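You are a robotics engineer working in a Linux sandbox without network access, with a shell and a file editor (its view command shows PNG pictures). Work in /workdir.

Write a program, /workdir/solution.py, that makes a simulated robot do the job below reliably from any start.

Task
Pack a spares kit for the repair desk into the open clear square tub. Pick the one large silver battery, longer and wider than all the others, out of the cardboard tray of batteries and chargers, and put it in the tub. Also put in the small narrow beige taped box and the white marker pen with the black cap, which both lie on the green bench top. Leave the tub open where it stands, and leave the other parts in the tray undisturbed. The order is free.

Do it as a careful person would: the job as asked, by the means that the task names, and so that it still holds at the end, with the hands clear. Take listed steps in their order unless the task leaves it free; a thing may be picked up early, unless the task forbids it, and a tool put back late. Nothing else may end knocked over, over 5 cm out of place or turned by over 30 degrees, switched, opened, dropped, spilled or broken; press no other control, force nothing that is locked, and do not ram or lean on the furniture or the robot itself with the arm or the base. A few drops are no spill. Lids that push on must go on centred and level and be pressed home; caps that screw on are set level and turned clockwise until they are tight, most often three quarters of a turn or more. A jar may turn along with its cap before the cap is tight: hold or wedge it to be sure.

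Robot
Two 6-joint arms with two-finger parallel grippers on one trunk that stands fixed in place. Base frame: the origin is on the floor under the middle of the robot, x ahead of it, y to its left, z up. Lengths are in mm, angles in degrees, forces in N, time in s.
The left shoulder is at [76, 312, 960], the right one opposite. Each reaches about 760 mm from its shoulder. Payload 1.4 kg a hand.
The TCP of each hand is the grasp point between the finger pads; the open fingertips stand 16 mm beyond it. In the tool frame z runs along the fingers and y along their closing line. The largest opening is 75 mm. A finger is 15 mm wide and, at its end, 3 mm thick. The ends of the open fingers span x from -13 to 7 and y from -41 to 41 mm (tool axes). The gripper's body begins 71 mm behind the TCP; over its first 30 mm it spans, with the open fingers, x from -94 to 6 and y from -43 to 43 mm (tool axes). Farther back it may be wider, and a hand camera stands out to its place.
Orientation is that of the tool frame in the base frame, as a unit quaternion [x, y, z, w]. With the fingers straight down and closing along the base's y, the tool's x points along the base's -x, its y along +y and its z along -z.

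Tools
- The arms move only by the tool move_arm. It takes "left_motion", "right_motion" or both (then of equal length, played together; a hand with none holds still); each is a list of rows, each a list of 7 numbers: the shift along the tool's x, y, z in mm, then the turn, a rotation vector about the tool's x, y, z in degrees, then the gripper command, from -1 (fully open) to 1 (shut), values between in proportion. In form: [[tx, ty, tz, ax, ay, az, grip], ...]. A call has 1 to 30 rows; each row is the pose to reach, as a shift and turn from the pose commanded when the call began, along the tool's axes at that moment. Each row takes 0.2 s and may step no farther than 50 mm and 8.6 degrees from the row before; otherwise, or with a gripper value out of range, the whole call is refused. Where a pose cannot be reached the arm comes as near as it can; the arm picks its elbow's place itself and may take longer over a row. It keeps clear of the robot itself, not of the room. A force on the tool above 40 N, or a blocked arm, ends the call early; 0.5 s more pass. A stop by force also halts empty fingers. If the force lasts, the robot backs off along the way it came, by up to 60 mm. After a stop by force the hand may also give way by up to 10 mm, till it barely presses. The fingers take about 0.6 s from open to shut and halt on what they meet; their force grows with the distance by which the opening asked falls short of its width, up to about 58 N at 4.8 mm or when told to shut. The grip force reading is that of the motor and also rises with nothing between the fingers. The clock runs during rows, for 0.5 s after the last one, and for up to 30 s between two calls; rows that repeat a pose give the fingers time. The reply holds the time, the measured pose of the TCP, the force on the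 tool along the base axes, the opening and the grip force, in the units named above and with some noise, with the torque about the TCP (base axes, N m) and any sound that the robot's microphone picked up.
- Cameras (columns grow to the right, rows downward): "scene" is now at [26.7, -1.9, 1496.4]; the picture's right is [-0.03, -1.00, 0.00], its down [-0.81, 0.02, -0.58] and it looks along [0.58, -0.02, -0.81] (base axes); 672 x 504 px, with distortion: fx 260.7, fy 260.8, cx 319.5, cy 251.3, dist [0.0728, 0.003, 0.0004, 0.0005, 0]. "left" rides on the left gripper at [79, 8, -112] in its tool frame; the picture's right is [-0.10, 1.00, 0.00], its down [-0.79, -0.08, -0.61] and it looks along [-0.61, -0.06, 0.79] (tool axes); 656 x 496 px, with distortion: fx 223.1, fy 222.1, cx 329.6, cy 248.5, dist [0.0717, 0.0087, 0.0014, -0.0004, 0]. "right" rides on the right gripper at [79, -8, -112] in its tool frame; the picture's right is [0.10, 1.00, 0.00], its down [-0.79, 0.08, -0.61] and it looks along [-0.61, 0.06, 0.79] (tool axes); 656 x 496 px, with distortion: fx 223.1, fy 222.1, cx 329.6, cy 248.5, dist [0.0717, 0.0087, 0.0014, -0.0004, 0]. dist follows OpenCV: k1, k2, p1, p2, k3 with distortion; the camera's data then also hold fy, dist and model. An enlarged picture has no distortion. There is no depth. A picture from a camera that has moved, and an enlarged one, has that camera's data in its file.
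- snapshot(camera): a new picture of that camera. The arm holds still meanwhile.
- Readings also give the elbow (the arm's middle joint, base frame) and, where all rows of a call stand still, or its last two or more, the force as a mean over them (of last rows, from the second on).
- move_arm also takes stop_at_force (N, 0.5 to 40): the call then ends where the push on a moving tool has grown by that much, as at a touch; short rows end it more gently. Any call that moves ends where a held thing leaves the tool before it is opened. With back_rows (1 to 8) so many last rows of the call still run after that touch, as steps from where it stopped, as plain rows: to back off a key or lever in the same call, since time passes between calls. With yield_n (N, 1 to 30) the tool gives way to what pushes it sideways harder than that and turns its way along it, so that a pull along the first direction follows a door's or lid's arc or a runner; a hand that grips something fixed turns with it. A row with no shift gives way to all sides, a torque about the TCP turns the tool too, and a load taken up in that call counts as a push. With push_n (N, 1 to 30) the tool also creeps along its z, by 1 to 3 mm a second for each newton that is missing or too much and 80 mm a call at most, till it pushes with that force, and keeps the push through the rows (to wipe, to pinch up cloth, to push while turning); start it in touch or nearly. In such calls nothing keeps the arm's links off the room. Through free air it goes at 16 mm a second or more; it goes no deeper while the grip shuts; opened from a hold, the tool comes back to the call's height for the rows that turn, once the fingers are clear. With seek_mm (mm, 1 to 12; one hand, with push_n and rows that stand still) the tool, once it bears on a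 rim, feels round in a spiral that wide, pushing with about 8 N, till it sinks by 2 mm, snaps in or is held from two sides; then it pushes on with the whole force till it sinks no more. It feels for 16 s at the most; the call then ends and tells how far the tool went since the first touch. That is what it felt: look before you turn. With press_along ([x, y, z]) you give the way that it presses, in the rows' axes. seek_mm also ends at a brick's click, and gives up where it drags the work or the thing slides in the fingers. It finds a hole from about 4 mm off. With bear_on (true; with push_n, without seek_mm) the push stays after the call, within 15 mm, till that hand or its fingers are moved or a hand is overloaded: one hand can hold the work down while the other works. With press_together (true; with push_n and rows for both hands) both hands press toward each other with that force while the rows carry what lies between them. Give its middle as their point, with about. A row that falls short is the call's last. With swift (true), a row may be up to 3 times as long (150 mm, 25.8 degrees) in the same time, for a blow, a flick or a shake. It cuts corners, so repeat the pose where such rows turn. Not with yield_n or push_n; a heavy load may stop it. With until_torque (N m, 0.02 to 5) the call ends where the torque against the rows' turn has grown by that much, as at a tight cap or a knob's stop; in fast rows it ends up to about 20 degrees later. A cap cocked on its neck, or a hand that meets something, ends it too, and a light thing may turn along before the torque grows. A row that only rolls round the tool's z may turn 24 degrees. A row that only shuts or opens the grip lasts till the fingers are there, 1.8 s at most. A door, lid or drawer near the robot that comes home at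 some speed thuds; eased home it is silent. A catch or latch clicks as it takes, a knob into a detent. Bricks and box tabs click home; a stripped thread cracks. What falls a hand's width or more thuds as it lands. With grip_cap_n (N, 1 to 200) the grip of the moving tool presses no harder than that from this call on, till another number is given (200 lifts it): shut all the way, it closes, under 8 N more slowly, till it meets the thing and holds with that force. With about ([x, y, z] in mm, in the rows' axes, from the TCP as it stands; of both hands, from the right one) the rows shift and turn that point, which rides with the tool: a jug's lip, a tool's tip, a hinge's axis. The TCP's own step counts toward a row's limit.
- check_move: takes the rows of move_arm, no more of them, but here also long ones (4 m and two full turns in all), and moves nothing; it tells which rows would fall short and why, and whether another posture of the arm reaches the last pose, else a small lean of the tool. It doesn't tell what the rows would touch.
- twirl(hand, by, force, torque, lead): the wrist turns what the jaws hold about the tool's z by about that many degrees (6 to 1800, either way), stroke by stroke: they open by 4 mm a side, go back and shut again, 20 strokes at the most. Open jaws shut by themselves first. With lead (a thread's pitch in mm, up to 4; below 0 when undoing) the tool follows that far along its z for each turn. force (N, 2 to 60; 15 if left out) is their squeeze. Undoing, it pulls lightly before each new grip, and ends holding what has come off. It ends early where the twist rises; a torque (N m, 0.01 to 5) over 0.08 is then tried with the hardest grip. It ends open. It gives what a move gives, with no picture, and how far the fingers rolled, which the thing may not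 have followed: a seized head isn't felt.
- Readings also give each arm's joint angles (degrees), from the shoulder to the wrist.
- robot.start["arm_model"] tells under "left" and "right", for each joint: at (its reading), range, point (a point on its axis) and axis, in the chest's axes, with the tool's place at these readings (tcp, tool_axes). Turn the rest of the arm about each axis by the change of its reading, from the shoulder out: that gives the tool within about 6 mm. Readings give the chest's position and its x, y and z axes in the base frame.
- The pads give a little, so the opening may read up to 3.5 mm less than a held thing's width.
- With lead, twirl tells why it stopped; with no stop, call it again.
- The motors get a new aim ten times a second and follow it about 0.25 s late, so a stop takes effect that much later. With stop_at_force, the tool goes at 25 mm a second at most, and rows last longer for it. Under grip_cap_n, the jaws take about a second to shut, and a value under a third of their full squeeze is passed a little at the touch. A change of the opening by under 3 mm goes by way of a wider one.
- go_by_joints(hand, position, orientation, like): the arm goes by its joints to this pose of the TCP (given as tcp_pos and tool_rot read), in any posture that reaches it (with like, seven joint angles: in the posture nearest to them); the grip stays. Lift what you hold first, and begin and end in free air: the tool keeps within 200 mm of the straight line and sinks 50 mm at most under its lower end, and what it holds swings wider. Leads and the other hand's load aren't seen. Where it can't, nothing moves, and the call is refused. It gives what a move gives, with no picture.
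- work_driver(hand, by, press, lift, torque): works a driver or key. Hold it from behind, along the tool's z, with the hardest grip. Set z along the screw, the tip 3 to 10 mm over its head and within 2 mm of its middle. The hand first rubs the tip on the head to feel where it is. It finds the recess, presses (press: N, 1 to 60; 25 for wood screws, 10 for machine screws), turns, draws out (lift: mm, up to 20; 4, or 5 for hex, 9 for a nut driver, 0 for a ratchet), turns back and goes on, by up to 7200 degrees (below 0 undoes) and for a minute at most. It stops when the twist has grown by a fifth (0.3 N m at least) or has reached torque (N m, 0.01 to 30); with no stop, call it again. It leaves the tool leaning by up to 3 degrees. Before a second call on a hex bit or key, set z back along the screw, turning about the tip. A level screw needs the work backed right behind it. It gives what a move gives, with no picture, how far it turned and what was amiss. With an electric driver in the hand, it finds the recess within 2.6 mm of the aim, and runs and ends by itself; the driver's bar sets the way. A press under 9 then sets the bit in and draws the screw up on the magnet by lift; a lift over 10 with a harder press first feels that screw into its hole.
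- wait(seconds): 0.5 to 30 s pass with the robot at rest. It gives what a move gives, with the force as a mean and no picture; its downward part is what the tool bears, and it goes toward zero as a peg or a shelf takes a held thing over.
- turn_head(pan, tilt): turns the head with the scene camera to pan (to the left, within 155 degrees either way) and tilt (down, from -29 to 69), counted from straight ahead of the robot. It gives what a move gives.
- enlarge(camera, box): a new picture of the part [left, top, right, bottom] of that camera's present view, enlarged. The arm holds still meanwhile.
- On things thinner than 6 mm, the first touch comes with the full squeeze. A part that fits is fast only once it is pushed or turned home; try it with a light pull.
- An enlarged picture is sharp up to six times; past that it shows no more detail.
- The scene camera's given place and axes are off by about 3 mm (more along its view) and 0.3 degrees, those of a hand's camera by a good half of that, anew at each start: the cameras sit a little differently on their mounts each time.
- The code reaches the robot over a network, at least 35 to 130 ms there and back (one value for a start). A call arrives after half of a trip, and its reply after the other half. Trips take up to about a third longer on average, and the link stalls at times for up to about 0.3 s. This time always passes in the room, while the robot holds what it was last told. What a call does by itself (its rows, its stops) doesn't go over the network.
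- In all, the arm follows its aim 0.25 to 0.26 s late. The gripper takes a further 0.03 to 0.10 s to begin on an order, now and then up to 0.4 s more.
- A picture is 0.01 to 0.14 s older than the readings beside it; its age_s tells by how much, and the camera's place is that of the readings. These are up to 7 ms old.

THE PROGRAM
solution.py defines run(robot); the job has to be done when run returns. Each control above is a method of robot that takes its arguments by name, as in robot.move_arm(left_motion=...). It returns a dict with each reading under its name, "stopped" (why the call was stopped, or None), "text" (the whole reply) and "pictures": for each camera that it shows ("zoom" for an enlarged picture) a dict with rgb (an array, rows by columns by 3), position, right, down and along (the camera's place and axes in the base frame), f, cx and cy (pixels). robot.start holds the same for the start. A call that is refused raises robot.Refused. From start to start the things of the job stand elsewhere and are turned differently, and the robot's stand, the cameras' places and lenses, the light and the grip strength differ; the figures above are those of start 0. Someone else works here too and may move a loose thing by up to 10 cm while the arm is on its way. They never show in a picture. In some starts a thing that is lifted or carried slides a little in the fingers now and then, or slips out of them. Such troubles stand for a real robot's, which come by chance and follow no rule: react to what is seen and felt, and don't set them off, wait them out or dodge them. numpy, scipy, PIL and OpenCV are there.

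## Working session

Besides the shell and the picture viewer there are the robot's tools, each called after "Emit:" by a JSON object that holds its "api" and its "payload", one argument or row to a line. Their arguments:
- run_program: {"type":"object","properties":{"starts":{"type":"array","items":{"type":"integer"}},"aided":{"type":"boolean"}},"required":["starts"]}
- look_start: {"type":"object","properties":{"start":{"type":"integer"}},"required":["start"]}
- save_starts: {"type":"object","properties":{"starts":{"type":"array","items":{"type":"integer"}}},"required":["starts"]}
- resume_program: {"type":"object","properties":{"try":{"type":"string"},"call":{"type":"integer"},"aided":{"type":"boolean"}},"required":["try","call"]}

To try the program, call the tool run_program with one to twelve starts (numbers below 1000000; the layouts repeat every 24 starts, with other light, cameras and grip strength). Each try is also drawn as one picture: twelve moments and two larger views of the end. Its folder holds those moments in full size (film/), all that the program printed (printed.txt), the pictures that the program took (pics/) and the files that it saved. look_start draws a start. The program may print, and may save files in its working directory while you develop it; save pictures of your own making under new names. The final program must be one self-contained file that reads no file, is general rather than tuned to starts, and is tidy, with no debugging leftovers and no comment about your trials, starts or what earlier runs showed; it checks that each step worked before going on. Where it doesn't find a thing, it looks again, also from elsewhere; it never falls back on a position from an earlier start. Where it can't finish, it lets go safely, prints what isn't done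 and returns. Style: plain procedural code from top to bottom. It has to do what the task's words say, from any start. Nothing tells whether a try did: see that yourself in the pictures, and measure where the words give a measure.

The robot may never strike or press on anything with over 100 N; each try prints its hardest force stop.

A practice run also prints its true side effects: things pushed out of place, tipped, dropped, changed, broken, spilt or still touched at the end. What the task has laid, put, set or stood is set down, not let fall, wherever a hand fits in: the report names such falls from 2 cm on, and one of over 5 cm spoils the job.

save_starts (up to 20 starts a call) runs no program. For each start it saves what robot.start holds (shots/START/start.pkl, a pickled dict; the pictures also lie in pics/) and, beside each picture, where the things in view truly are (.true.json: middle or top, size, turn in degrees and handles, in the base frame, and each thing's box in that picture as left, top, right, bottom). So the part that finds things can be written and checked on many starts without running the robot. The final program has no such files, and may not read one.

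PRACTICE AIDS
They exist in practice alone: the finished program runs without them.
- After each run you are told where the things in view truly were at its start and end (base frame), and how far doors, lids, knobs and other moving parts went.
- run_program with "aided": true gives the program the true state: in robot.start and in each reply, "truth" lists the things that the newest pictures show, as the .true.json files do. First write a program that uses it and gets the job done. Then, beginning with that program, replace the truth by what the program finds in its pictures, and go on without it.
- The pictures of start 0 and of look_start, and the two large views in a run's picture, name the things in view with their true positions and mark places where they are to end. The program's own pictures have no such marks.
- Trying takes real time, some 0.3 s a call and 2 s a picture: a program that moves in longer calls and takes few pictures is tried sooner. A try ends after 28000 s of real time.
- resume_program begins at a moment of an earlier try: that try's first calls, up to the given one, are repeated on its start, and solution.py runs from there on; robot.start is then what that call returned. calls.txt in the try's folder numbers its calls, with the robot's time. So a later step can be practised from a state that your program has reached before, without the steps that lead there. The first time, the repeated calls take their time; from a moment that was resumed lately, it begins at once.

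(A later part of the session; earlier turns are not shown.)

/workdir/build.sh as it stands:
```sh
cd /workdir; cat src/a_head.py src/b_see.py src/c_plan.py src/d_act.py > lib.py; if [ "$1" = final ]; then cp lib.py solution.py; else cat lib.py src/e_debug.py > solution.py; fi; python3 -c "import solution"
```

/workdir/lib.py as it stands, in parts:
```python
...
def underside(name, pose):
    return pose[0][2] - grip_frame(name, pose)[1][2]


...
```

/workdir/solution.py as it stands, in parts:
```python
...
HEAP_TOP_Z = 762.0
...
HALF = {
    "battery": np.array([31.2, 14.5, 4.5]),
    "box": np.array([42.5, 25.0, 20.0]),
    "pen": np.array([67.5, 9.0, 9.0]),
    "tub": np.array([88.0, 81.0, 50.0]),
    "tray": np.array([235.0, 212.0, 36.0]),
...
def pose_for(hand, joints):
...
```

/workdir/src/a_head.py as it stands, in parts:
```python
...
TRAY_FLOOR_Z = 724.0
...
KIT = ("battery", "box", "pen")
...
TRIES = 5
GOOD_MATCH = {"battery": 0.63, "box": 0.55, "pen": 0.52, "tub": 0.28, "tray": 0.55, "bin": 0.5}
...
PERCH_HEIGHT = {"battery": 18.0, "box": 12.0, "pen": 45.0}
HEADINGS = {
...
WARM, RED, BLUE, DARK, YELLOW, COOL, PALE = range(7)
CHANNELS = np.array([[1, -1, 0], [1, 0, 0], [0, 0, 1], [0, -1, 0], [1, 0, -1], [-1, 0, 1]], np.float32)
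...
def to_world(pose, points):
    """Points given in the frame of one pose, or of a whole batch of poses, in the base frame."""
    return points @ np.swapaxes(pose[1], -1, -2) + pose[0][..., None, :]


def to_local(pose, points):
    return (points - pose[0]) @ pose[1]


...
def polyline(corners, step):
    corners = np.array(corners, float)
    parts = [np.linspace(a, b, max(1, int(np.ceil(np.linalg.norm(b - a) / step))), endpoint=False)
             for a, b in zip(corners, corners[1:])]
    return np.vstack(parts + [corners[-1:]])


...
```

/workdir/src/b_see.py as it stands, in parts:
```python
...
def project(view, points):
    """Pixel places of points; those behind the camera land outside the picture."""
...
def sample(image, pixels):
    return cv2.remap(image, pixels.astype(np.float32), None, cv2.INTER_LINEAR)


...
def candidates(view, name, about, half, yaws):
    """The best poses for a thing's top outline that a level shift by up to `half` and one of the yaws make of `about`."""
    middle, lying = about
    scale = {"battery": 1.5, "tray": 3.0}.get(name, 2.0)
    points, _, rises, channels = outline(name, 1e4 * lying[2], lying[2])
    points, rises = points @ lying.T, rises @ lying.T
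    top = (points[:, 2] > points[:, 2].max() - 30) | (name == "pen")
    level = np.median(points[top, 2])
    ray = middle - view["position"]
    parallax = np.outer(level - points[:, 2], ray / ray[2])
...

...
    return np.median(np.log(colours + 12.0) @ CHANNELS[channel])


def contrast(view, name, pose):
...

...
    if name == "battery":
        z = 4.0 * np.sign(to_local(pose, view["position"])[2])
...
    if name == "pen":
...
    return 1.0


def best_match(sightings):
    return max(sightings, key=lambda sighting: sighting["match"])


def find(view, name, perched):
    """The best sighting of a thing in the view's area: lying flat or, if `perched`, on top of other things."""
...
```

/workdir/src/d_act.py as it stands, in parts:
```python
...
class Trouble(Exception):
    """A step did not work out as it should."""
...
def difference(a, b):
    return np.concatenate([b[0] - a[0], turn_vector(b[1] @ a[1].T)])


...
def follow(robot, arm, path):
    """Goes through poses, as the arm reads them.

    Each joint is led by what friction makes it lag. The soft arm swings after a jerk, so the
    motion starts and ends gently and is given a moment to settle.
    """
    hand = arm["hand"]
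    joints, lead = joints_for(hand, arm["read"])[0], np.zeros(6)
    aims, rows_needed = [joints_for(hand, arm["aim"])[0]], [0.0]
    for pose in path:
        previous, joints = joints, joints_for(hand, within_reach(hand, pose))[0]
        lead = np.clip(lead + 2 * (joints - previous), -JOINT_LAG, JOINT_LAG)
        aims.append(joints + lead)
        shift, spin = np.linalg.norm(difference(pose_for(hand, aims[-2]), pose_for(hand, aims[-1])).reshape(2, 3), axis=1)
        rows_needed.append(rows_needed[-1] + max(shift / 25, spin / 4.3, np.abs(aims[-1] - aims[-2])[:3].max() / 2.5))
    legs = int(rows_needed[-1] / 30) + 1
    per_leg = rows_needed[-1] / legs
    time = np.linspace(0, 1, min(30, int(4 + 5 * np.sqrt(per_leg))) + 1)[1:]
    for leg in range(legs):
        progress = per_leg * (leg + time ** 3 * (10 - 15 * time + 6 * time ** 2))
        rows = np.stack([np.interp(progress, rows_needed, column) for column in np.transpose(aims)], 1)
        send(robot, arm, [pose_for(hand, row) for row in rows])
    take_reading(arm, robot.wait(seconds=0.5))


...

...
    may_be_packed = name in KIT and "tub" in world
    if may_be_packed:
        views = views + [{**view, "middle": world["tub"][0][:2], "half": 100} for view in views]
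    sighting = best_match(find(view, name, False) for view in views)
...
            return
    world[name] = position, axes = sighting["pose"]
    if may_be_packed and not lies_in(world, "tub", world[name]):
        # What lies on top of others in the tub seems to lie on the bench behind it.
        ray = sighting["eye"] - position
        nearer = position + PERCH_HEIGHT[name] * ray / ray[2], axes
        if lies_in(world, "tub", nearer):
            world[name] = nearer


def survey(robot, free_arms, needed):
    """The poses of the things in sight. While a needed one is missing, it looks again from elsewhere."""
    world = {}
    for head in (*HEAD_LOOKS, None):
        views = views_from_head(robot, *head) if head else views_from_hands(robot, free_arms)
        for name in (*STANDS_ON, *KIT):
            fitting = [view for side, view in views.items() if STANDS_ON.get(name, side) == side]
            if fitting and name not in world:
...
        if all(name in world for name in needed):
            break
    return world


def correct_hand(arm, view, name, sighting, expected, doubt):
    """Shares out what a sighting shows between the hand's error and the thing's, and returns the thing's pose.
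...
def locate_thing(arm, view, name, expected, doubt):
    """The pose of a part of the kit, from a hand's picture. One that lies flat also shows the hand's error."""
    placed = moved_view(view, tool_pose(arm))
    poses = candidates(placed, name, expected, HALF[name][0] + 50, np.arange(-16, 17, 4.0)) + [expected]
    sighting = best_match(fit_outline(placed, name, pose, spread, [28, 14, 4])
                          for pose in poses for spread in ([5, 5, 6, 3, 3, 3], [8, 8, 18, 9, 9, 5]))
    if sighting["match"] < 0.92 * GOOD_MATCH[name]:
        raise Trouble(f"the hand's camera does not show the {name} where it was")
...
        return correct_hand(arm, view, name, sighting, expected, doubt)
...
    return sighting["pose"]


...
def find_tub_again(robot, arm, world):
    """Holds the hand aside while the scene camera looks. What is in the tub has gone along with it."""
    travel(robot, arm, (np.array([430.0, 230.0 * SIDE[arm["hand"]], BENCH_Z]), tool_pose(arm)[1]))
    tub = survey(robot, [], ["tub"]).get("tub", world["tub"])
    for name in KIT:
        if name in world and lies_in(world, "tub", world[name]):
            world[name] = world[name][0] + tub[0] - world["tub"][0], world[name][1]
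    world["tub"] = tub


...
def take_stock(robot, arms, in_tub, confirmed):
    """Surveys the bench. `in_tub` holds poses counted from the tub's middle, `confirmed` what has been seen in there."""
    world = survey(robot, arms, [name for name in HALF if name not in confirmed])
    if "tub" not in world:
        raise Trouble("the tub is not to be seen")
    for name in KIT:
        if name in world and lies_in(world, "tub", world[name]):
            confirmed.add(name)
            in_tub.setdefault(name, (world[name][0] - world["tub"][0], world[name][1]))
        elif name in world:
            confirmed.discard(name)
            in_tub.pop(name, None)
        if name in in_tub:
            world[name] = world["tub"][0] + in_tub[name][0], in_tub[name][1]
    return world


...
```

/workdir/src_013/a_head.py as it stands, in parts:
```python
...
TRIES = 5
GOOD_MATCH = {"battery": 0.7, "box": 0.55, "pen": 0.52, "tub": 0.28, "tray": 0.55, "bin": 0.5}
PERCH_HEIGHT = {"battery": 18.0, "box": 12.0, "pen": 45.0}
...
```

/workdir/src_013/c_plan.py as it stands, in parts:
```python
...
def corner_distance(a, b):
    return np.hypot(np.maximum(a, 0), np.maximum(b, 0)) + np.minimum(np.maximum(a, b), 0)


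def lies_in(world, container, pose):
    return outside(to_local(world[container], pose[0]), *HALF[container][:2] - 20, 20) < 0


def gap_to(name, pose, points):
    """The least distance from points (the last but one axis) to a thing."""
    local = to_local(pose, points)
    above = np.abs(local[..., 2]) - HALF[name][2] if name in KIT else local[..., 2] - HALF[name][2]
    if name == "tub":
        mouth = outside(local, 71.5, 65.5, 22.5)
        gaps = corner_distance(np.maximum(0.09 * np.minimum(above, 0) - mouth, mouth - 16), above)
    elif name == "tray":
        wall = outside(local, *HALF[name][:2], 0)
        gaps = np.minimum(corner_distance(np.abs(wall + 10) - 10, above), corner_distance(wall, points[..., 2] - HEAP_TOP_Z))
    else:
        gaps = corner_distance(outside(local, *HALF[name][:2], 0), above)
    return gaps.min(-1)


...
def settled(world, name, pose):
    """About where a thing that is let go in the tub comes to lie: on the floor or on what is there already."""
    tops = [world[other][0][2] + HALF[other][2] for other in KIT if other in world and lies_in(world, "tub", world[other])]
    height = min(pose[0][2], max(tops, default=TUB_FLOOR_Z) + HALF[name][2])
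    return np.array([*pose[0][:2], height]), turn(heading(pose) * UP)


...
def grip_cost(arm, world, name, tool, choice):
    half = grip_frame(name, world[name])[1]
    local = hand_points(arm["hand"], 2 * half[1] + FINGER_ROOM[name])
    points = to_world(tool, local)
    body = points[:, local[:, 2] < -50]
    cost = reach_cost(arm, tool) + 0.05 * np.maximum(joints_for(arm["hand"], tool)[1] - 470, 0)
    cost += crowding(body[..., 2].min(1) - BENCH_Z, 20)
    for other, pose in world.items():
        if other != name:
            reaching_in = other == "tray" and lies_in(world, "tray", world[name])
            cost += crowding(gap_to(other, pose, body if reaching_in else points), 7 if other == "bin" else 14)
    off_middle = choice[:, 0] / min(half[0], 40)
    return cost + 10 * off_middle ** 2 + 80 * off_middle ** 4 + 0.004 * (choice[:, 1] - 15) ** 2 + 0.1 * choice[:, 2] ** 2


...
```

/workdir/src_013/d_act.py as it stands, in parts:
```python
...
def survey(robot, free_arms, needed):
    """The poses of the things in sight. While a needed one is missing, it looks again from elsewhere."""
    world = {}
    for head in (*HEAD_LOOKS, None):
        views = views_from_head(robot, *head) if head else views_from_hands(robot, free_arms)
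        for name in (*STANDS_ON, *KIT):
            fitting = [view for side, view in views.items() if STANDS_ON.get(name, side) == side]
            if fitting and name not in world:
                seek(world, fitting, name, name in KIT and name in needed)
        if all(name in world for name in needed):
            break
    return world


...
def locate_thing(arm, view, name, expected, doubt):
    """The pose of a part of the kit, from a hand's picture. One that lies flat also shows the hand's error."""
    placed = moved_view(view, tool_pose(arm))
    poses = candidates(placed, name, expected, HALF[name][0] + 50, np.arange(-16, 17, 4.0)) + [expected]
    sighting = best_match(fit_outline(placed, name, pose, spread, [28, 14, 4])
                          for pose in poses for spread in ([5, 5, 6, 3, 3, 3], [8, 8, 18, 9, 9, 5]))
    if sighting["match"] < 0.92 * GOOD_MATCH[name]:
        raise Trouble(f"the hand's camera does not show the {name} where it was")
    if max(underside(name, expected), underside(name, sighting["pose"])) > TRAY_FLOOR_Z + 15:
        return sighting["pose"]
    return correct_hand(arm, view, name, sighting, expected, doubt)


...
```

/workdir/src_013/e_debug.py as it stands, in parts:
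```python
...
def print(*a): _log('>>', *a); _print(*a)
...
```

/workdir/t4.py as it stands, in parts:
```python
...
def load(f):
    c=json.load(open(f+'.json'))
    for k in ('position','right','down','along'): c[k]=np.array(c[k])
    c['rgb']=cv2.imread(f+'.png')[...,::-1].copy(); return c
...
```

View /workdir/v/a.png

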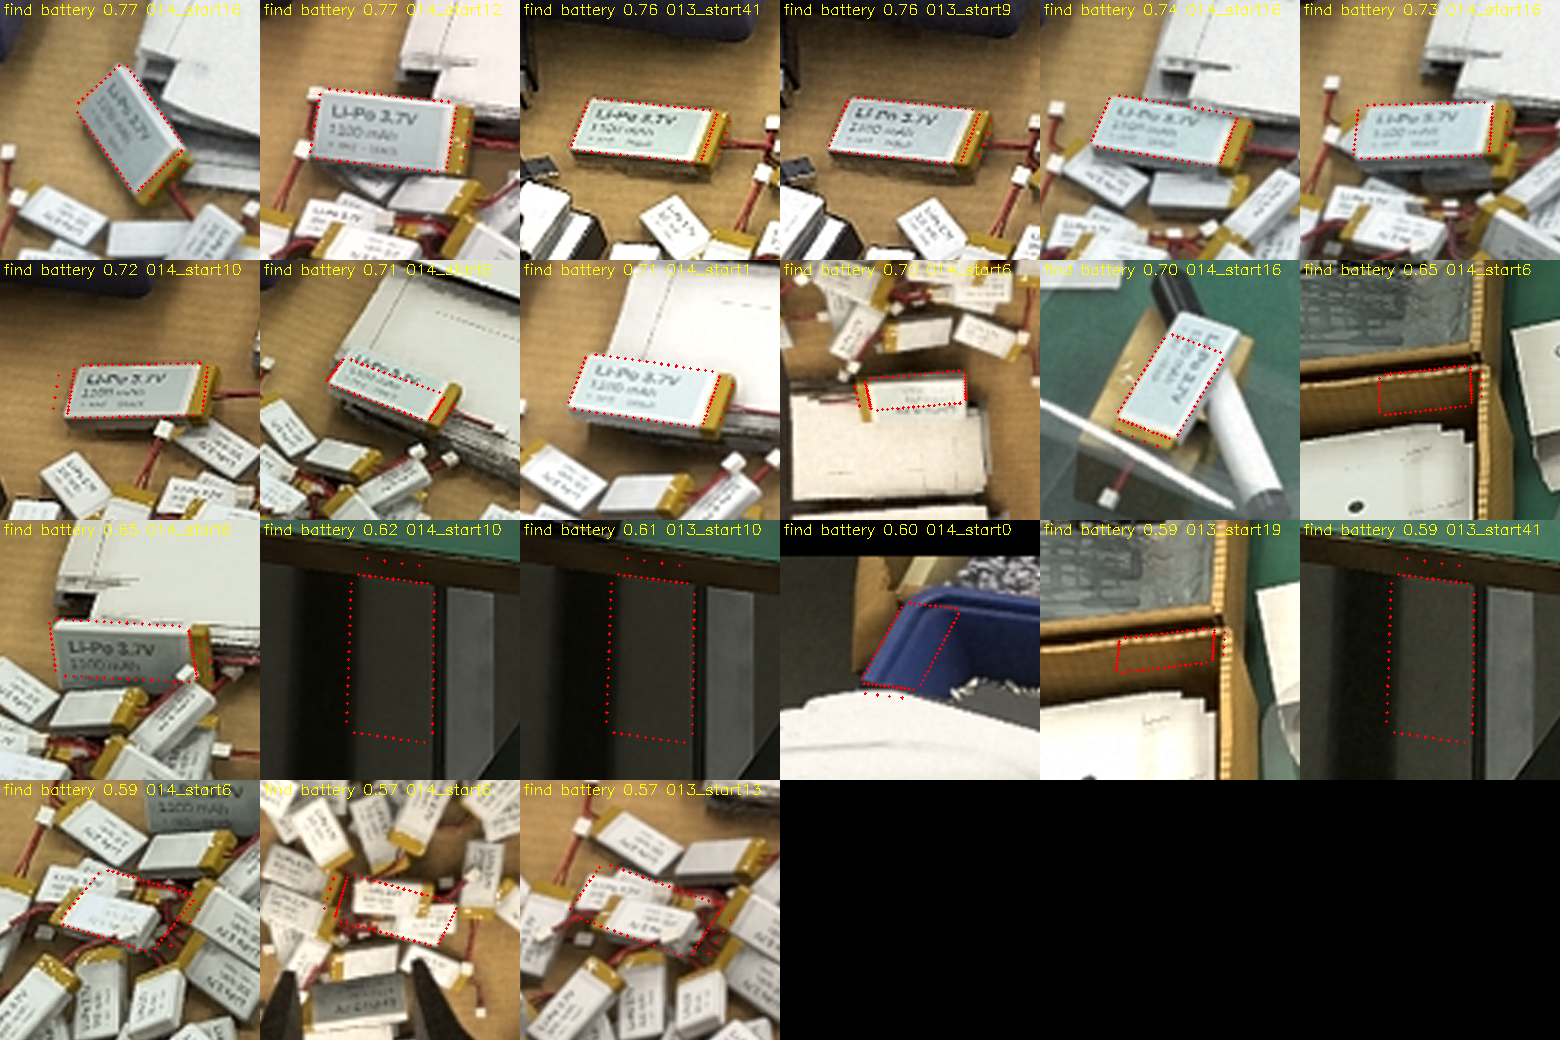

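```bash
cd /workdir && python3 - <<'EOF'
p='src/b_see.py'; s=open(p).read()
a=s.index('def contrast('); b=s.index('def best_match')
s=s[:a]+'''def median_level(colours, channel):
    return np.median(np.log(colours + 12.0) @ CHANNELS[channel])


def contrast(view, name, pose):
    """How clearly the battery is pale with yellow tape, or the pen white with a black cap; 1 is clearly enough."""
    def strip(channel, *ends):
        return median_level(sample(view["rgb"], project(view, to_world(pose, polyline(ends, 2)))[None]), channel)

    usual = median_level(view["rgb"][::9, ::9], BLUE)
    if name == "battery":
        z = 4.0 * np.sign(to_local(pose, view["position"])[2])
        tape = strip(YELLOW, [28, -11, z], [28, 11, z]) - strip(YELLOW, [17, -11, z], [17, 11, z])
        return min(tape / 0.45, (strip(BLUE, [-26, -11, z], [20, 11, z]) - usual) / 0.2)
    if name == "pen":
        return (strip(BLUE, [-50, -4, 0], [12, 4, 0]) - max(strip(BLUE, [30, -6, 0], [60, 6, 0]), usual)) / 0.5
    return 1.0


'''+s[b:]
open(p,'w').write(s)

p='src/a_head.py'; s=open(p).read()
s=s.replace('GOOD_MATCH = {"battery": 0.7,','GOOD_MATCH = {"battery": 0.63,')
if 'CLEAR_MARGIN' not in s: s=s.replace('PERCH_HEIGHT =','CLEAR_MARGIN = 0.08\nPERCH_HEIGHT =')
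open(p,'w').write(s)

p='src/d_act.py'; s=open(p).read()
a=s.index('def seek('); b=s.index('    world[name] = position, axes = sighting["pose"]')
s=s[:a]+'''def seek(world, views, name, needed):
    """Enters a thing's pose in `world`, if one of the views shows it. One that is not `needed` has to show clearly."""
    may_be_packed = name in KIT and "tub" in world
    if may_be_packed:
        views = views + [{**view, "middle": world["tub"][0][:2], "half": 100} for view in views]
    sighting = best_match(find(view, name, False) for view in views)
    if sighting["match"] < GOOD_MATCH[name] + CLEAR_MARGIN:
        if needed and name in KIT:
            sighting = best_match([sighting] + [find(view, name, True) for view in views])
        if not needed or sighting["match"] < GOOD_MATCH[name]:
            return
'''+s[b:]
s=s.replace('seek(world, fitting, name, name in KIT and name in needed)','seek(world, fitting, name, name in needed)')
old='''    if max(underside(name, expected), underside(name, sighting["pose"])) > TRAY_FLOOR_Z + 15:
        return sighting["pose"]
    return correct_hand(arm, view, name, sighting, expected, doubt)
'''
new='''    if max(underside(name, expected), underside(name, sighting["pose"])) < TRAY_FLOOR_Z + 15:
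        return correct_hand(arm, view, name, sighting, expected, doubt)
    if np.linalg.norm(difference(expected, sighting["pose"])) > 75 * doubt:
        raise Trouble(f"the {name} does not lie as it did")
    return sighting["pose"]
'''
if old in s: s=s.replace(old,new)
open(p,'w').write(s)
EOF
sh build.sh; grep -n -A22 "^def seek" lib.py; grep -n -A16 "^def locate_thing" lib.py; cat > t26.py <<'EOF'
from show import *
import glob
for r in sorted(glob.glob('runs/01[1234]_*')):
    D=pickle.load(open(r+'/data.pkl','rb'))
    print(r[5:], ' '.join(f"{d['match']:.2f}/{contrast(d['view'],'battery',d['pose']):.1f}" for d in D if d['kind']=='find' and d['name']=='battery' and d['match']>0.58), '|',
      ' '.join(f"{d['name'][:3]}{d['args'][0]}:{np.linalg.norm(difference(d['start'],d['pose'])):.0f}" for d in D if d['kind']=='locate' and d['name']!='tub' and max(underside(d['name'],d['start']),underside(d['name'],d['pose']))>739))
EOF
python3 t26.py
```

```text
843:def seek(world, views, name, needed):
844-    """Enters a thing's pose in `world`, if one of the views shows it. One that is not `needed` has to show clearly."""
845-    may_be_packed = name in KIT and "tub" in world
846-    if may_be_packed:
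847-        views = views + [{**view, "middle": world["tub"][0][:2], "half": 100} for view in views]
848-    sighting = best_match(find(view, name, False) for view in views)
849-    if sighting["match"] < GOOD_MATCH[name] + CLEAR_MARGIN:
850-        if needed and name in KIT:
851-            sighting = best_match([sighting] + [find(view, name, True) for view in views])
852-        if not needed or sighting["match"] < GOOD_MATCH[name]:
853-            return
854-    world[name] = position, axes = sighting["pose"]
855-    if may_be_packed and not lies_in(world, "tub", world[name]):
856-        # What lies on top of others in the tub seems to lie on the bench behind it.
857-        ray = sighting["eye"] - position
858-        nearer = position + PERCH_HEIGHT[name] * ray / ray[2], axes
859-        if lies_in(world, "tub", nearer):
860-            world[name] = nearer
861-
862-
863-def survey(robot, free_arms, needed):
864-    """The poses of the things in sight. While a needed one is missing, it looks again from elsewhere."""
865-    world = {}
896:def locate_thing(arm, view, name, expected, doubt):
897-    """The pose of a part of the kit, from a hand's picture. One that lies flat also shows the hand's error."""
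898-    placed = moved_view(view, tool_pose(arm))
899-    poses = candidates(placed, name, expected, HALF[name][0] + 50, np.arange(-16, 17, 4.0)) + [expected]
900-    sighting = best_match(fit_outline(placed, name, pose, spread, [28, 14, 4])
901-                          for pose in poses for spread in ([5, 5, 6, 3, 3, 3], [8, 8, 18, 9, 9, 5]))
902-    if sighting["match"] < 0.92 * GOOD_MATCH[name]:
903-        raise Trouble(f"the hand's camera does not show the {name} where it was")
904-    if max(underside(name, expected), underside(name, sighting["pose"])) < TRAY_FLOOR_Z + 15:
905-        return correct_hand(arm, view, name, sighting, expected, doubt)
906-    if np.linalg.norm(difference(expected, sighting["pose"])) > 75 * doubt:
907-        raise Trouble(f"the {name} does not lie as it did")
908-    return sighting["pose"]
909-
910-
911-def locate_tub(arm, view, expected, doubt, least_match):
912-    placed = {**moved_view(view, tool_pose(arm)), "hidden": covered_by_hand(view, arm["width"], arm["load"])}
011_start17 0.78/2.4 0.83/2.1 0.63/-2.7 0.61/-2.9 | 
011_start2 0.85/2.7 0.82/2.1 0.82/2.1 0.63/-2.0 0.63/-1.9 | 
011_start3 0.80/2.7 0.85/1.0 0.61/-0.1 0.60/-0.1 | 
011_start4 0.79/2.5 0.61/1.8 0.91/2.8 0.60/1.8 0.60/-0.1 0.69/-3.1 | 
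011_start5 0.83/2.7 0.90/2.6 0.63/-0.0 0.65/-1.9 | 
011_start8 0.83/2.7 0.84/2.7 0.83/1.3 0.84/1.4 0.66/-2.5 0.65/-2.6 | 
012_start7 0.84/2.6 0.88/2.0 0.59/-1.4 0.60/-1.5 | 
013_start10 0.79/2.5 0.86/1.0 0.61/-1.5 0.60/-1.6 | 
013_start11 0.81/2.5 0.86/1.7 | 
013_start12 0.83/2.5 0.91/2.5 | 
013_start13 0.84/2.6 0.91/2.6 | 
013_start14 0.83/2.5 0.87/1.1 | 
013_start15 0.79/2.4 0.90/2.7 | 
013_start18 0.83/2.5 0.91/2.6 | 
013_start19 0.82/2.5 0.91/2.7 0.59/-2.8 | 
013_start40 0.85/2.6 0.80/2.1 | 
013_start41 0.76/2.5 0.82/2.2 0.59/-1.4 | 
013_start6 0.80/2.6 0.83/2.4 | 
013_start9 0.76/2.6 0.89/2.6 0.89/2.6 | 
014_start0 0.84/2.7 0.80/2.4 0.60/1.4 0.87/1.0 0.87/1.0 | bat1.0:13
014_start1 0.81/2.5 0.71/2.6 0.81/1.0 0.81/1.0 | bat1.0:10 bat0.5:2 bat0.4:5
014_start10 0.80/2.5 0.72/1.5 0.87/2.3 0.87/2.3 0.87/2.3 0.87/2.4 0.61/-1.5 0.62/-1.5 0.62/-1.6 | 
014_start12 0.84/2.5 0.77/2.5 0.88/2.0 0.88/2.0 | bat1.0:10 bat0.5:4 bat0.4:3
014_start16 0.86/2.6 0.73/2.5 0.74/2.5 0.73/2.4 0.72/1.3 0.72/1.3 0.71/1.3 0.70/1.3 0.71/1.2 0.77/2.4 0.70/2.1 | bat1.0:16 bat1.0:12 bat0.5:10
014_start6 0.78/2.6 0.67/2.7 0.65/-2.5 0.65/2.5 0.68/2.7 0.67/2.4 0.67/2.4 0.70/2.6 0.68/2.4 0.69/2.4 0.70/2.1 0.69/2.7 0.67/2.4 0.71/2.5 0.59/1.3 0.65/2.8 0.62/-2.3 0.65/2.9 | bat1.0:15 bat0.5:4 bat0.4:53 bat1.0:20 bat0.5:6 bat0.4:2
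```

```bash
cd /workdir && for n in battery box pen tub; do echo -n "$n: "; grep -h "locate $n" runs/01[1234]_*/log.txt | awk '{print $3}' | sort -n | head -12 | tr '\n' ' '; echo; done; for n in battery box pen; do echo -n "inhand $n: "; grep -h "inhand $n" runs/01[1234]_*/log.txt | awk '{print $3}' | sort -n | head -12 | tr '\n' ' '; echo; done; echo; grep -h "locate" runs/01[1234]_*/log.txt | awk '{print $5, $2}' | sort -rn | head -12 | tr '\n' ';'; echo; awk 'length>120{print FILENAME": "FNR": "length}' src/[abcd]_*.py; python3 rel.py 013_start6 013_start9 013_start10 013_start11 013_start12 013_start13 013_start14 013_start15 013_start18 013_start19 013_start40 013_start41 014_start0 014_start1 014_start10 014_start12 | grep -o -E "^  [a-z]+|DROP [0-9/>]+" | tr '\n' ' ' | sed 's/  battery/\n battery/g' | sed 's/DROP 8[0-9/>]*//g' | tr -s ' '
```

```text
battery: 0.66 0.69 0.71 0.72 0.73 0.73 0.74 0.77 0.77 0.77 0.78 0.78 
box: 0.76 0.77 0.77 0.78 0.79 0.80 0.80 0.80 0.80 0.80 0.80 0.81 
pen: 0.34 0.35 0.36 0.39 0.69 0.70 0.70 0.75 0.76 0.76 0.77 0.78 
tub: 0.20 0.26 0.28 0.30 0.30 0.31 0.34 0.34 0.35 0.35 0.36 0.37 
inhand battery: 0.48 0.48 0.52 0.58 0.62 0.63 0.63 0.63 0.64 0.65 0.66 0.66 
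inhand box: 0.39 0.44 0.47 0.50 0.53 0.53 0.54 0.56 0.56 0.57 0.61 0.61 
inhand pen: 0.44 0.51 0.51 0.54 0.55 0.55 0.55 0.57 0.59 0.59 0.60 0.60 

345.6 box;86.8 box;76.9 box;13.4 pen;11.4 tub;11.3 tub;11.1 tub;8.6 tub;7.3 tub;6.7 box;5.7 box;5.5 pen;
src/b_see.py: 219: 122
src/c_plan.py: 46: 125
src/c_plan.py: 72: 123
src/c_plan.py: 114: 122
src/d_act.py: 49: 122
src/d_act.py: 328: 121

 battery DROP 730/1>728/0 box pen DROP 782/2>782/0 
 battery box box DROP 753/7>753/0 pen DROP 783/16>782/36 
 battery DROP 730/3>728/0 box DROP 754/3>751/12 pen DROP 784/19>781/12 
 battery DROP 733/18>728/0 box pen DROP 782/15>782/0 
 battery DROP 733/12>728/0 box DROP 755/5>752/11 pen DROP 782/3>781/19 
 battery DROP 734/16>728/0 box pen DROP 782/3>779/13 
 battery DROP 731/5>728/0 box DROP 754/6>753/0 pen DROP 783/6>782/0 
 battery DROP 735/22>728/0 box DROP 755/16>750/8 pen DROP 780/8>779/16 
 battery DROP 731/10>728/0 box DROP 756/17>752/11 pen DROP 783/57>770/38 
 battery DROP 734/17>728/0 box DROP 752/9>750/8 pen DROP 782/5>781/40 pen pen pen pen 
 battery DROP 763/50>728/0 box DROP 761/21>753/0 pen DROP 786/48>784/51 
 battery DROP 779/49>728/0 box DROP 758/18>753/0 pen DROP 779/68>765/59 
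 battery 
 battery DROP 733/7>728/0 box box DROP 753/8>751/12 pen pen DROP 783/5>779/11 
 battery 
 battery DROP 731/6>728/0 box box DROP 762/92>758/90 pen pen DROP 790/54>790/55 
 battery 
 battery DROP 740/25>728/0 box box box pen pen DROP 784/4>782/2 
 battery 
 battery DROP 732/2>728/0 box box DROP 759/94>758/90 pen pen DROP 791/37>791/41 
```

```bash
cd /workdir && for r in 013_start41 013_start40 011_start17; do echo == $r; awk '/PLAN battery/{p=1} /PLAN box/{p=0} p' runs/$r/log.txt | grep -E "PLAN|replan|truth|open|mv|inhand" | tr -s ' ' | cut -c1-150 | awk 'NR==1||NR>8'; done; python3 - <<'EOF'
import json,glob
for k in range(20):
    f=[x for x in glob.glob(f'/workdir/shots/{k}/**/*scene*.true.json',recursive=True)]
    t=json.load(open(f[0])); t=t if isinstance(t,list) else t.get('things',t)
    print(k,[(x['name'][:5],[int(c) for c in x['centre'][:2]]) for x in t if x['name'] in('clear kit tub','large battery')],end='; ')
EOF
```

```text
== 013_start41
PLAN battery left -1 13 [-10.6 3.4 -10.1] [ 14.1 0.5 -4.4 -18.6 55.6 -1.9]
 truth 29 large battery [577. 41. 877. -15. 21.]
 inhand battery 0.72 [10.4 0.8 8.7] -> [8.7 1.8 9.9] [0.3 0.7 0.3]
 replan [ 8.7 13.6 -3.2 -13.6 53.5 0. ]
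 truth 32 large battery [695. 0. 874. -15. 48.]
 inhand battery 0.77 [8.7 1.8 9.9] -> [8.4 1.9 9. ] [-0. 0.5 -0. ]
 replan [ 10.7 13.8 0.9 -13.8 55.6 -0.1]
 truth 35 large battery [705. -3. 838. -14. 49.]
 #36 mv [688. -1.5 843. ] miss [-2.4 0. -2.5] dq [ 0.1 -0.6 -0. 0.8 -0.3 -0.2] F [-3.0, 1.3, 1.1] w 28.8
 truth 37 large battery [704. -2. 798. -14. 48.]
 #38 mv [688. -1.5 808. ] miss [-3.4 1.6 -7.2] dq [ 0.2 -0.3 -0.8 1.5 0.1 0.3] F [-5.7, 2.9, 0.6] w 28.8
 truth 39 large battery [706. -3. 779. -14. 49.]
 #40 mv [688. -1.5 783. ] miss [-1.5 -0.7 -1.6] dq [ 0.1 -0.7 -0.8 0.9 -0.2 0.2] F [-3.3, 1.4, 2.4] w 28.8
 truth 41 large battery [696. -3. 728. -18. 0.]
 truth 41 clear kit tub [ 683. -13. 770. -104. 0.]
 #41 open 38.3 -> 38.7 0.0 tool [686.2 -4.3 782.4]
 #43 mv [686.2 -4.3 859.5] miss [-2.3 0.6 0.1] dq [-0. 1.1 0.2 -0.6 -0.1 -0.1] F [4.2, -1.6, -1.4] w 38.7
== 013_start40
PLAN battery left -1 -2 [ -9.2 5.8 -10.1] [ 18.8 -1.4 -18.7 -26. 56.9 5.8]
 #28 mv [619.8 366.5 864.8] miss [-13.9 -2.5 1.1] dq [-0.1 1.1 -0.3 0.1 -0. -0. ] F [1.4, 0.5, -1.5] w 28.6
 truth 29 large battery [570. 41. 883. -30. 22.]
 inhand battery 0.80 [ 8.7 -1.4 10.8] -> [ 8. -0.5 11.4] [-0.2 -0.1 0.6]
 replan [ 16.6 3.3 -19.9 -28.7 54.1 9.7]
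 truth 32 large battery [691. -8. 876. -28. 49.]
 inhand battery 0.82 [ 8. -0.5 11.4] -> [ 7.3 -0.4 11.2] [-0.2 0.4 0.2]
 replan [ 15.8 0. -19. -25.4 55.1 5.6]
 truth 35 large battery [694. -16. 812. -24. 49.]
 #36 mv [688.9 -13.5 823.4] miss [-3.8 0.3 -8.9] dq [-0.1 -0.1 -0.6 1.3 0.4 -0.1] F [-3.1, 2.2, 0.6] w 28.6
 truth 37 large battery [694. -16. 779. -25. 49.]
 #38 mv [688.9 -13.5 788.4] miss [-2.2 3.5 -6.6] dq [ 0.1 -0.5 -0.4 1. 0.1 0.3] F [-1.6, 0.2, 1.3] w 28.6
 truth 39 large battery [697. -17. 763. -25. 50.]
 #40 mv [688.9 -13.5 763.4] miss [-0.5 -1. 1.9] dq [-0.2 -0.8 -0.3 1.3 -0. -0.2] F [-4.8, 4.6, 2.7] w 28.6
 truth 41 large battery [690. -15. 728. -25. 0.]
 #41 open 38.1 -> 37.5 0.1 tool [689.1 -13.9 766.6]
 #43 mv [689.1 -13.9 858.9] miss [-1.9 1.6 -0.2] dq [-0.1 1.3 -0.1 -0.4 0. -0. ] F [4.4, -2.2, -1.4] w 37.5
== 011_start17
PLAN battery left -1 12 [-11.1 5.9 -10.7] [ 13.6 7.4 -6.2 -18.3 54.6 -0. ]
 #23 mv [605.4 353.4 865.5] miss [-1.5 -0.5 -0.5] dq [ 0. -0.9 1.2 -0.4 -0. 0. ] F [-7.2, -0.3, -1.4] w 28.4
 truth 24 large battery [578. 41. 867. -16. 18.]
 inhand battery 0.79 [12.3 -0.6 11.1] -> [10.8 0.2 11.2] [-0.9 1.3 1.1]
 replan [ 8.4 12.3 -5.3 -13.3 53.7 0. ]
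 truth 27 large battery [694. -2. 874. -15. 46.]
 inhand battery 0.80 [10.8 0.2 11.2] -> [10.7 0.2 11.2] [-0.7 0.8 0.3]
 replan [ 10.7 11.9 -1.9 -13.2 55.7 -0.1]
 truth 30 large battery [704. -4. 832. -15. 47.]
 #31 mv [682.4 -9.7 843.3] miss [-3.6 1.6 -6.4] dq [ 0.1 -0.9 0.5 0.2 -0. 0.3] F [1.6, -0.2, 1.1] w 28.4
 truth 33 large battery [702. -4. 791. -15. 46.]
 #34 mv [682.4 -9.7 808.3] miss [ -4. 2.3 -11.8] dq [ 0.1 -0.3 -0. 0.8 0.1 0. ] F [-8.7, 4.6, 1.1] w 28.4
 truth 36 large battery [707. -6. 779. -15. 48.]
 #37 mv [682.4 -9.7 783.3] miss [-0.4 -1.6 0.6] dq [-0. -0.4 -1.1 1.1 -0.3 0.1] F [-7.2, 4.2, 2.6] w 28.4
 truth 39 large battery [698. -9. 728. -21. 0.]
 #39 open 37.0 -> 37.4 0.1 tool [682.3 -10.8 784.3]
 #41 mv [682.3 -10.8 860.7] miss [-2.8 1.6 -1.7] dq [-0.1 1. 0.5 -0.5 -0. -0. ] F [5.8, -3.1, -1.0] w 37.4
0 [('large', [570, 355]), ('clear', [553, -5])]; 1 [('large', [570, 406]), ('clear', [639, 40])]; 2 [('large', [620, 355]), ('clear', [675, -8])]; 3 [('large', [620, 355]), ('clear', [660, 4])]; 4 [('large', [570, 355]), ('clear', [560, -24])]; 5 [('large', [620, 355]), ('clear', [579, -4])]; 6 [('large', [570, 405]), ('clear', [597, 35])]; 7 [('large', [620, 355]), ('clear', [655, -42])]; 8 [('large', [620, 356]), ('clear', [654, -54])]; 9 [('large', [570, 405]), ('clear', [560, 34])]; 10 [('large', [620, 356]), ('clear', [633, -7])]; 11 [('large', [570, 355]), ('clear', [574, 3])]; 12 [('large', [570, 355]), ('clear', [600, 5])]; 13 [('large', [620, 355]), ('clear', [587, -21])]; 14 [('large', [620, 405]), ('clear', [647, 43])]; 15 [('large', [570, 356]), ('clear', [612, -20])]; 16 [('large', [620, 355]), ('clear', [672, -14])]; 17 [('large', [620, 355]), ('clear', [686, -16])]; 18 [('large', [570, 406]), ('clear', [608, 41])]; 19 [('large', [570, 405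]), ('clear', [619, 44])]; 
```

```bash
cd /workdir && python3 - <<'EOF'
def rep(p,*pairs):
    s=open(p).read()
    for a,b in pairs:
        if a not in s: print('missing',p,a[:50])
        s=s.replace(a,b)
    open(p,'w').write(s)
rep('src/b_see.py',('"""The best poses for a thing\'s top outline that a level shift by up to `half` and one of the yaws make of `about`."""',
 '"""The poses that suit a thing\'s top outline best: `about`, shifted by up to `half` and turned by a yaw."""'))
rep('src/c_plan.py',
('''        gaps = np.minimum(corner_distance(np.abs(wall + 10) - 10, above), corner_distance(wall, points[..., 2] - HEAP_TOP_Z))
''','''        heap = corner_distance(wall, points[..., 2] - HEAP_TOP_Z)
        gaps = np.minimum(corner_distance(np.abs(wall + 10) - 10, above), heap)
'''),
('''    tops = [world[other][0][2] + HALF[other][2] for other in KIT if other in world and lies_in(world, "tub", world[other])]
''','''    tops = [world[other][0][2] + HALF[other][2] for other in packed(world)]
'''),
('''def gap_to(''','''def packed(world):
    return [name for name in KIT if name in world and lies_in(world, "tub", world[name])]


def gap_to('''),
('''    return cost + 10 * off_middle ** 2 + 80 * off_middle ** 4 + 0.004 * (choice[:, 1] - 15) ** 2 + 0.1 * choice[:, 2] ** 2
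''','''    slant = 0.004 * (choice[:, 1] - 15) ** 2 + 0.1 * choice[:, 2] ** 2
    return cost + 10 * off_middle ** 2 + 80 * off_middle ** 4 + slant
'''))
rep('src/d_act.py',
('''        shift, spin = np.linalg.norm(difference(pose_for(hand, aims[-2]), pose_for(hand, aims[-1])).reshape(2, 3), axis=1)
''','''        step = difference(pose_for(hand, aims[-2]), pose_for(hand, aims[-1]))
        shift, spin = np.linalg.norm(step.reshape(2, 3), axis=1)
'''),
('0.92 * GOOD_MATCH[name]','GOOD_MATCH[name]'),
('''    for name in KIT:
        if name in world and lies_in(world, "tub", world[name]):
            world[name] = world[name][0] + tub[0] - world["tub"][0], world[name][1]
''','''    for name in packed(world):
        world[name] = world[name][0] + tub[0] - world["tub"][0], world[name][1]
'''),
('''        if name in world and lies_in(world, "tub", world[name]):
            confirmed.add(name)''','''        if name in packed(world):
            confirmed.add(name)'''),
('"""Surveys the bench. `in_tub` holds poses counted from the tub\'s middle, `confirmed` what has been seen in there."""',
 '"""Surveys the bench. `in_tub` holds poses counted from the tub\'s middle, `confirmed` what was seen in there."""'))
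EOF
sh build.sh final; awk 'length>120{print FILENAME": "FNR": "length}' solution.py; wc -l solution.py; python3 -m pyflakes solution.py 2>&1 | head -3; python3 - <<'EOF'
import re
s=open('/workdir/solution.py').read()
for n in set(re.findall(r'^(?:def )?([A-Za-z_]+)(?: =|\()',s,re.M)):
    if len(re.findall(r'\b'+n+r'\b',s))<2: print('unused',n)
EOF
grep -n "#" solution.py | grep -v -- "------"; grep -n -E "open\(|pickle|truth" solution.py; tail -22 solution.py
```

```text
1091 solution.py
python3.13: No module named pyflakes
unused run
22:# Half sizes. A thing's x axis is its long one: toward the battery's lead and the pen's cap.
50:# The middles of the tray and of the green bench top, and the head's pan, tilt and half width of view.
62:# Mixes of log red, green and blue in which the edges of the things stand out.
230:        # Clear plastic pales what lies behind it, but changes neither its hue nor, by much, its brightness.
863:        # What lies on top of others in the tub seems to lie on the bench behind it.
        if not let_go_and_leave(robot, plan["arm"]):
            raise Trouble("an arm is stuck")


def run(robot):
    arms = [{"hand": hand, "error": np.zeros(6), "opening": 75.0, "load": NO_LOAD} for hand in ("right", "left")]
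    in_tub, confirmed = {}, set()
    try:
        for arm in arms:
            take_reading(arm, robot.start)
            arm["aim"] = arm["read"]
            park(robot, arm)
        pack_kit(robot, arms, in_tub, confirmed)
    except Trouble as trouble:
        print(f"Stopping: {trouble}.")
    for name in KIT:
        if name in confirmed:
            print(f"The {name} is in the tub.")
        elif name in in_tub:
            print(f"Not confirmed: the {name} was let go in the tub, but has not been seen there.")
        else:
            print(f"Not done: the {name} is not in the tub.")
```

Emit:
{"api": "run_program", "payload": {
  "starts": [19],
  "aided": true
}}

```text
start 19: the program ran to its end; ended at 394 s after 148 calls; force stops 0; side effects: none; picture: runs/015_start19/film.png
truly, at the start (base frame, mm): large battery middle [570.0, 405.0, 731.0], turned -92.0 degrees; clear kit tub middle [619.0, 44.0, 770.0], turned -87.0 degrees; narrow taped box middle [368.0, -86.0, 740.0], turned 133.0 degrees; marker pen middle [372.0, 97.0, 729.0], turned -163.0 degrees; kit leaflet middle [357.0, 528.0, 753.0], its own corners [[387.0, 570.0, 752.0], [333.0, 574.0, 752.0], [327.0, 486.0, 752.0], [381.0, 482.0, 753.0]], 100% lying open; folded leaflet middle [357.0, 519.0, 752.0], turned -178.0 degrees; folded leaflet middle [358.0, 517.0, 749.0], turned 179.0 degrees; folded leaflet middle [358.0, 522.0, 743.0], turned -177.0 degrees; folded leaflet middle [359.0, 522.0, 740.0], turned 177.0 degrees; folded leaflet middle [357.0, 521.0, 738.0], turned 176.0 degrees; fitting guide middle [387.0, 518.0, 756.0], its own corners [[441.0, 568.0, 734.0], [328.0, 567.0, 759.0], [330.0, 467.0, 764.0], [445.0, 469.0, 739.0]], 100% lying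 open; folded leaflet middle [358.0, 523.0, 734.0], turned -180.0 degrees; folded leaflet middle [359.0, 520.0, 732.0], turned 179.0 degrees; folded leaflet middle [357.0, 521.0, 729.0], turned -178.0 degrees; folded leaflet middle [358.0, 519.0, 728.0], turned 178.0 degrees; folded leaflet middle [357.0, 518.0, 726.0], turned 180.0 degrees
truly, at the end (base frame, mm): large battery middle [661.0, 48.0, 728.0], turned -85.0 degrees; clear kit tub middle [619.0, 44.0, 770.0], turned -87.0 degrees; narrow taped box middle [621.0, 47.0, 750.0], turned -179.0 degrees; marker pen middle [622.0, 54.0, 780.0], turned 134.0 degrees; folded leaflet middle [358.0, 517.0, 749.0], turned 179.0 degrees; fitting guide middle [387.0, 518.0, 755.0], its own corners [[442.0, 568.0, 735.0], [327.0, 566.0, 756.0], [330.0, 466.0, 764.0], [445.0, 469.0, 739.0]], 100% lying open; usb charger middle [441.0, 479.0, 758.0], turned -150.0 degrees; small battery middle [360.0, 386.0, 750.0], turned 140.0 degrees; small battery middle [371.0, 400.0, 743.0], turned 77.0 degrees; usb charger middle [430.0, 469.0, 737.0], turned -63.0 degrees; usb charger middle [442.0, 477.0, 749.0], turned -155.0 degrees; small battery middle [405.0, 390.0, 744.0], turned 1.0 degrees; small battery middle [367.0, 399.0, 735.0], turned 108.0 degrees; usb charger middle [454.0, 518.0, 742.0], turned -177.0 degrees; small battery middle [369.0, 379.0, 728.0], turned -162.0 degrees; usb charger middle [443.0, 443.0, 743.0], turned -150.0 degrees
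truly, parts that move: dot-marked carton bottom plain-side flap turns from 0 (shut) to 120 (open) degrees: 89.9 at the start, 89.9 to 89.9 on the way, 89.9 at the end; ring-marked carton tongue turns from 18 (shut) to 108 (open) degrees: 100 at the start, 100 to 100 on the way, 100 at the end; dot-marked carton bottom tongue turns from 18 (shut) to 108 (open) degrees: 108 at the start, 108 to 108 on the way, 108 at the end; ring-marked carton seam-side flap turns from 0 (shut) to 120 (open) degrees: 92 at the start, 92 to 92 on the way, 92 at the end; ring-marked carton lid turns from 0 (shut) to 150 (open) degrees: 88 at the start, 88 to 88 on the way, 88 at the end; dot-marked carton bottom lid turns from 0 (shut) to 150 (open) degrees: 90 at the start, 90 to 90 on the way, 90 at the end; dot-marked carton bottom seam-side flap turns from 0 (shut) to 120 (open) degrees: 90 at the start, 90 to 90 on the way, 90 at the end; ring-marked carton plain-side flap turns from 0 (shut) to 120 (open) degrees: 92 at the start, 92 to 92 on the way, 92 at the end
Fetching the box: the box has moved.
The battery is in the tub.
The box is in the tub.
The pen is in the tub.
```

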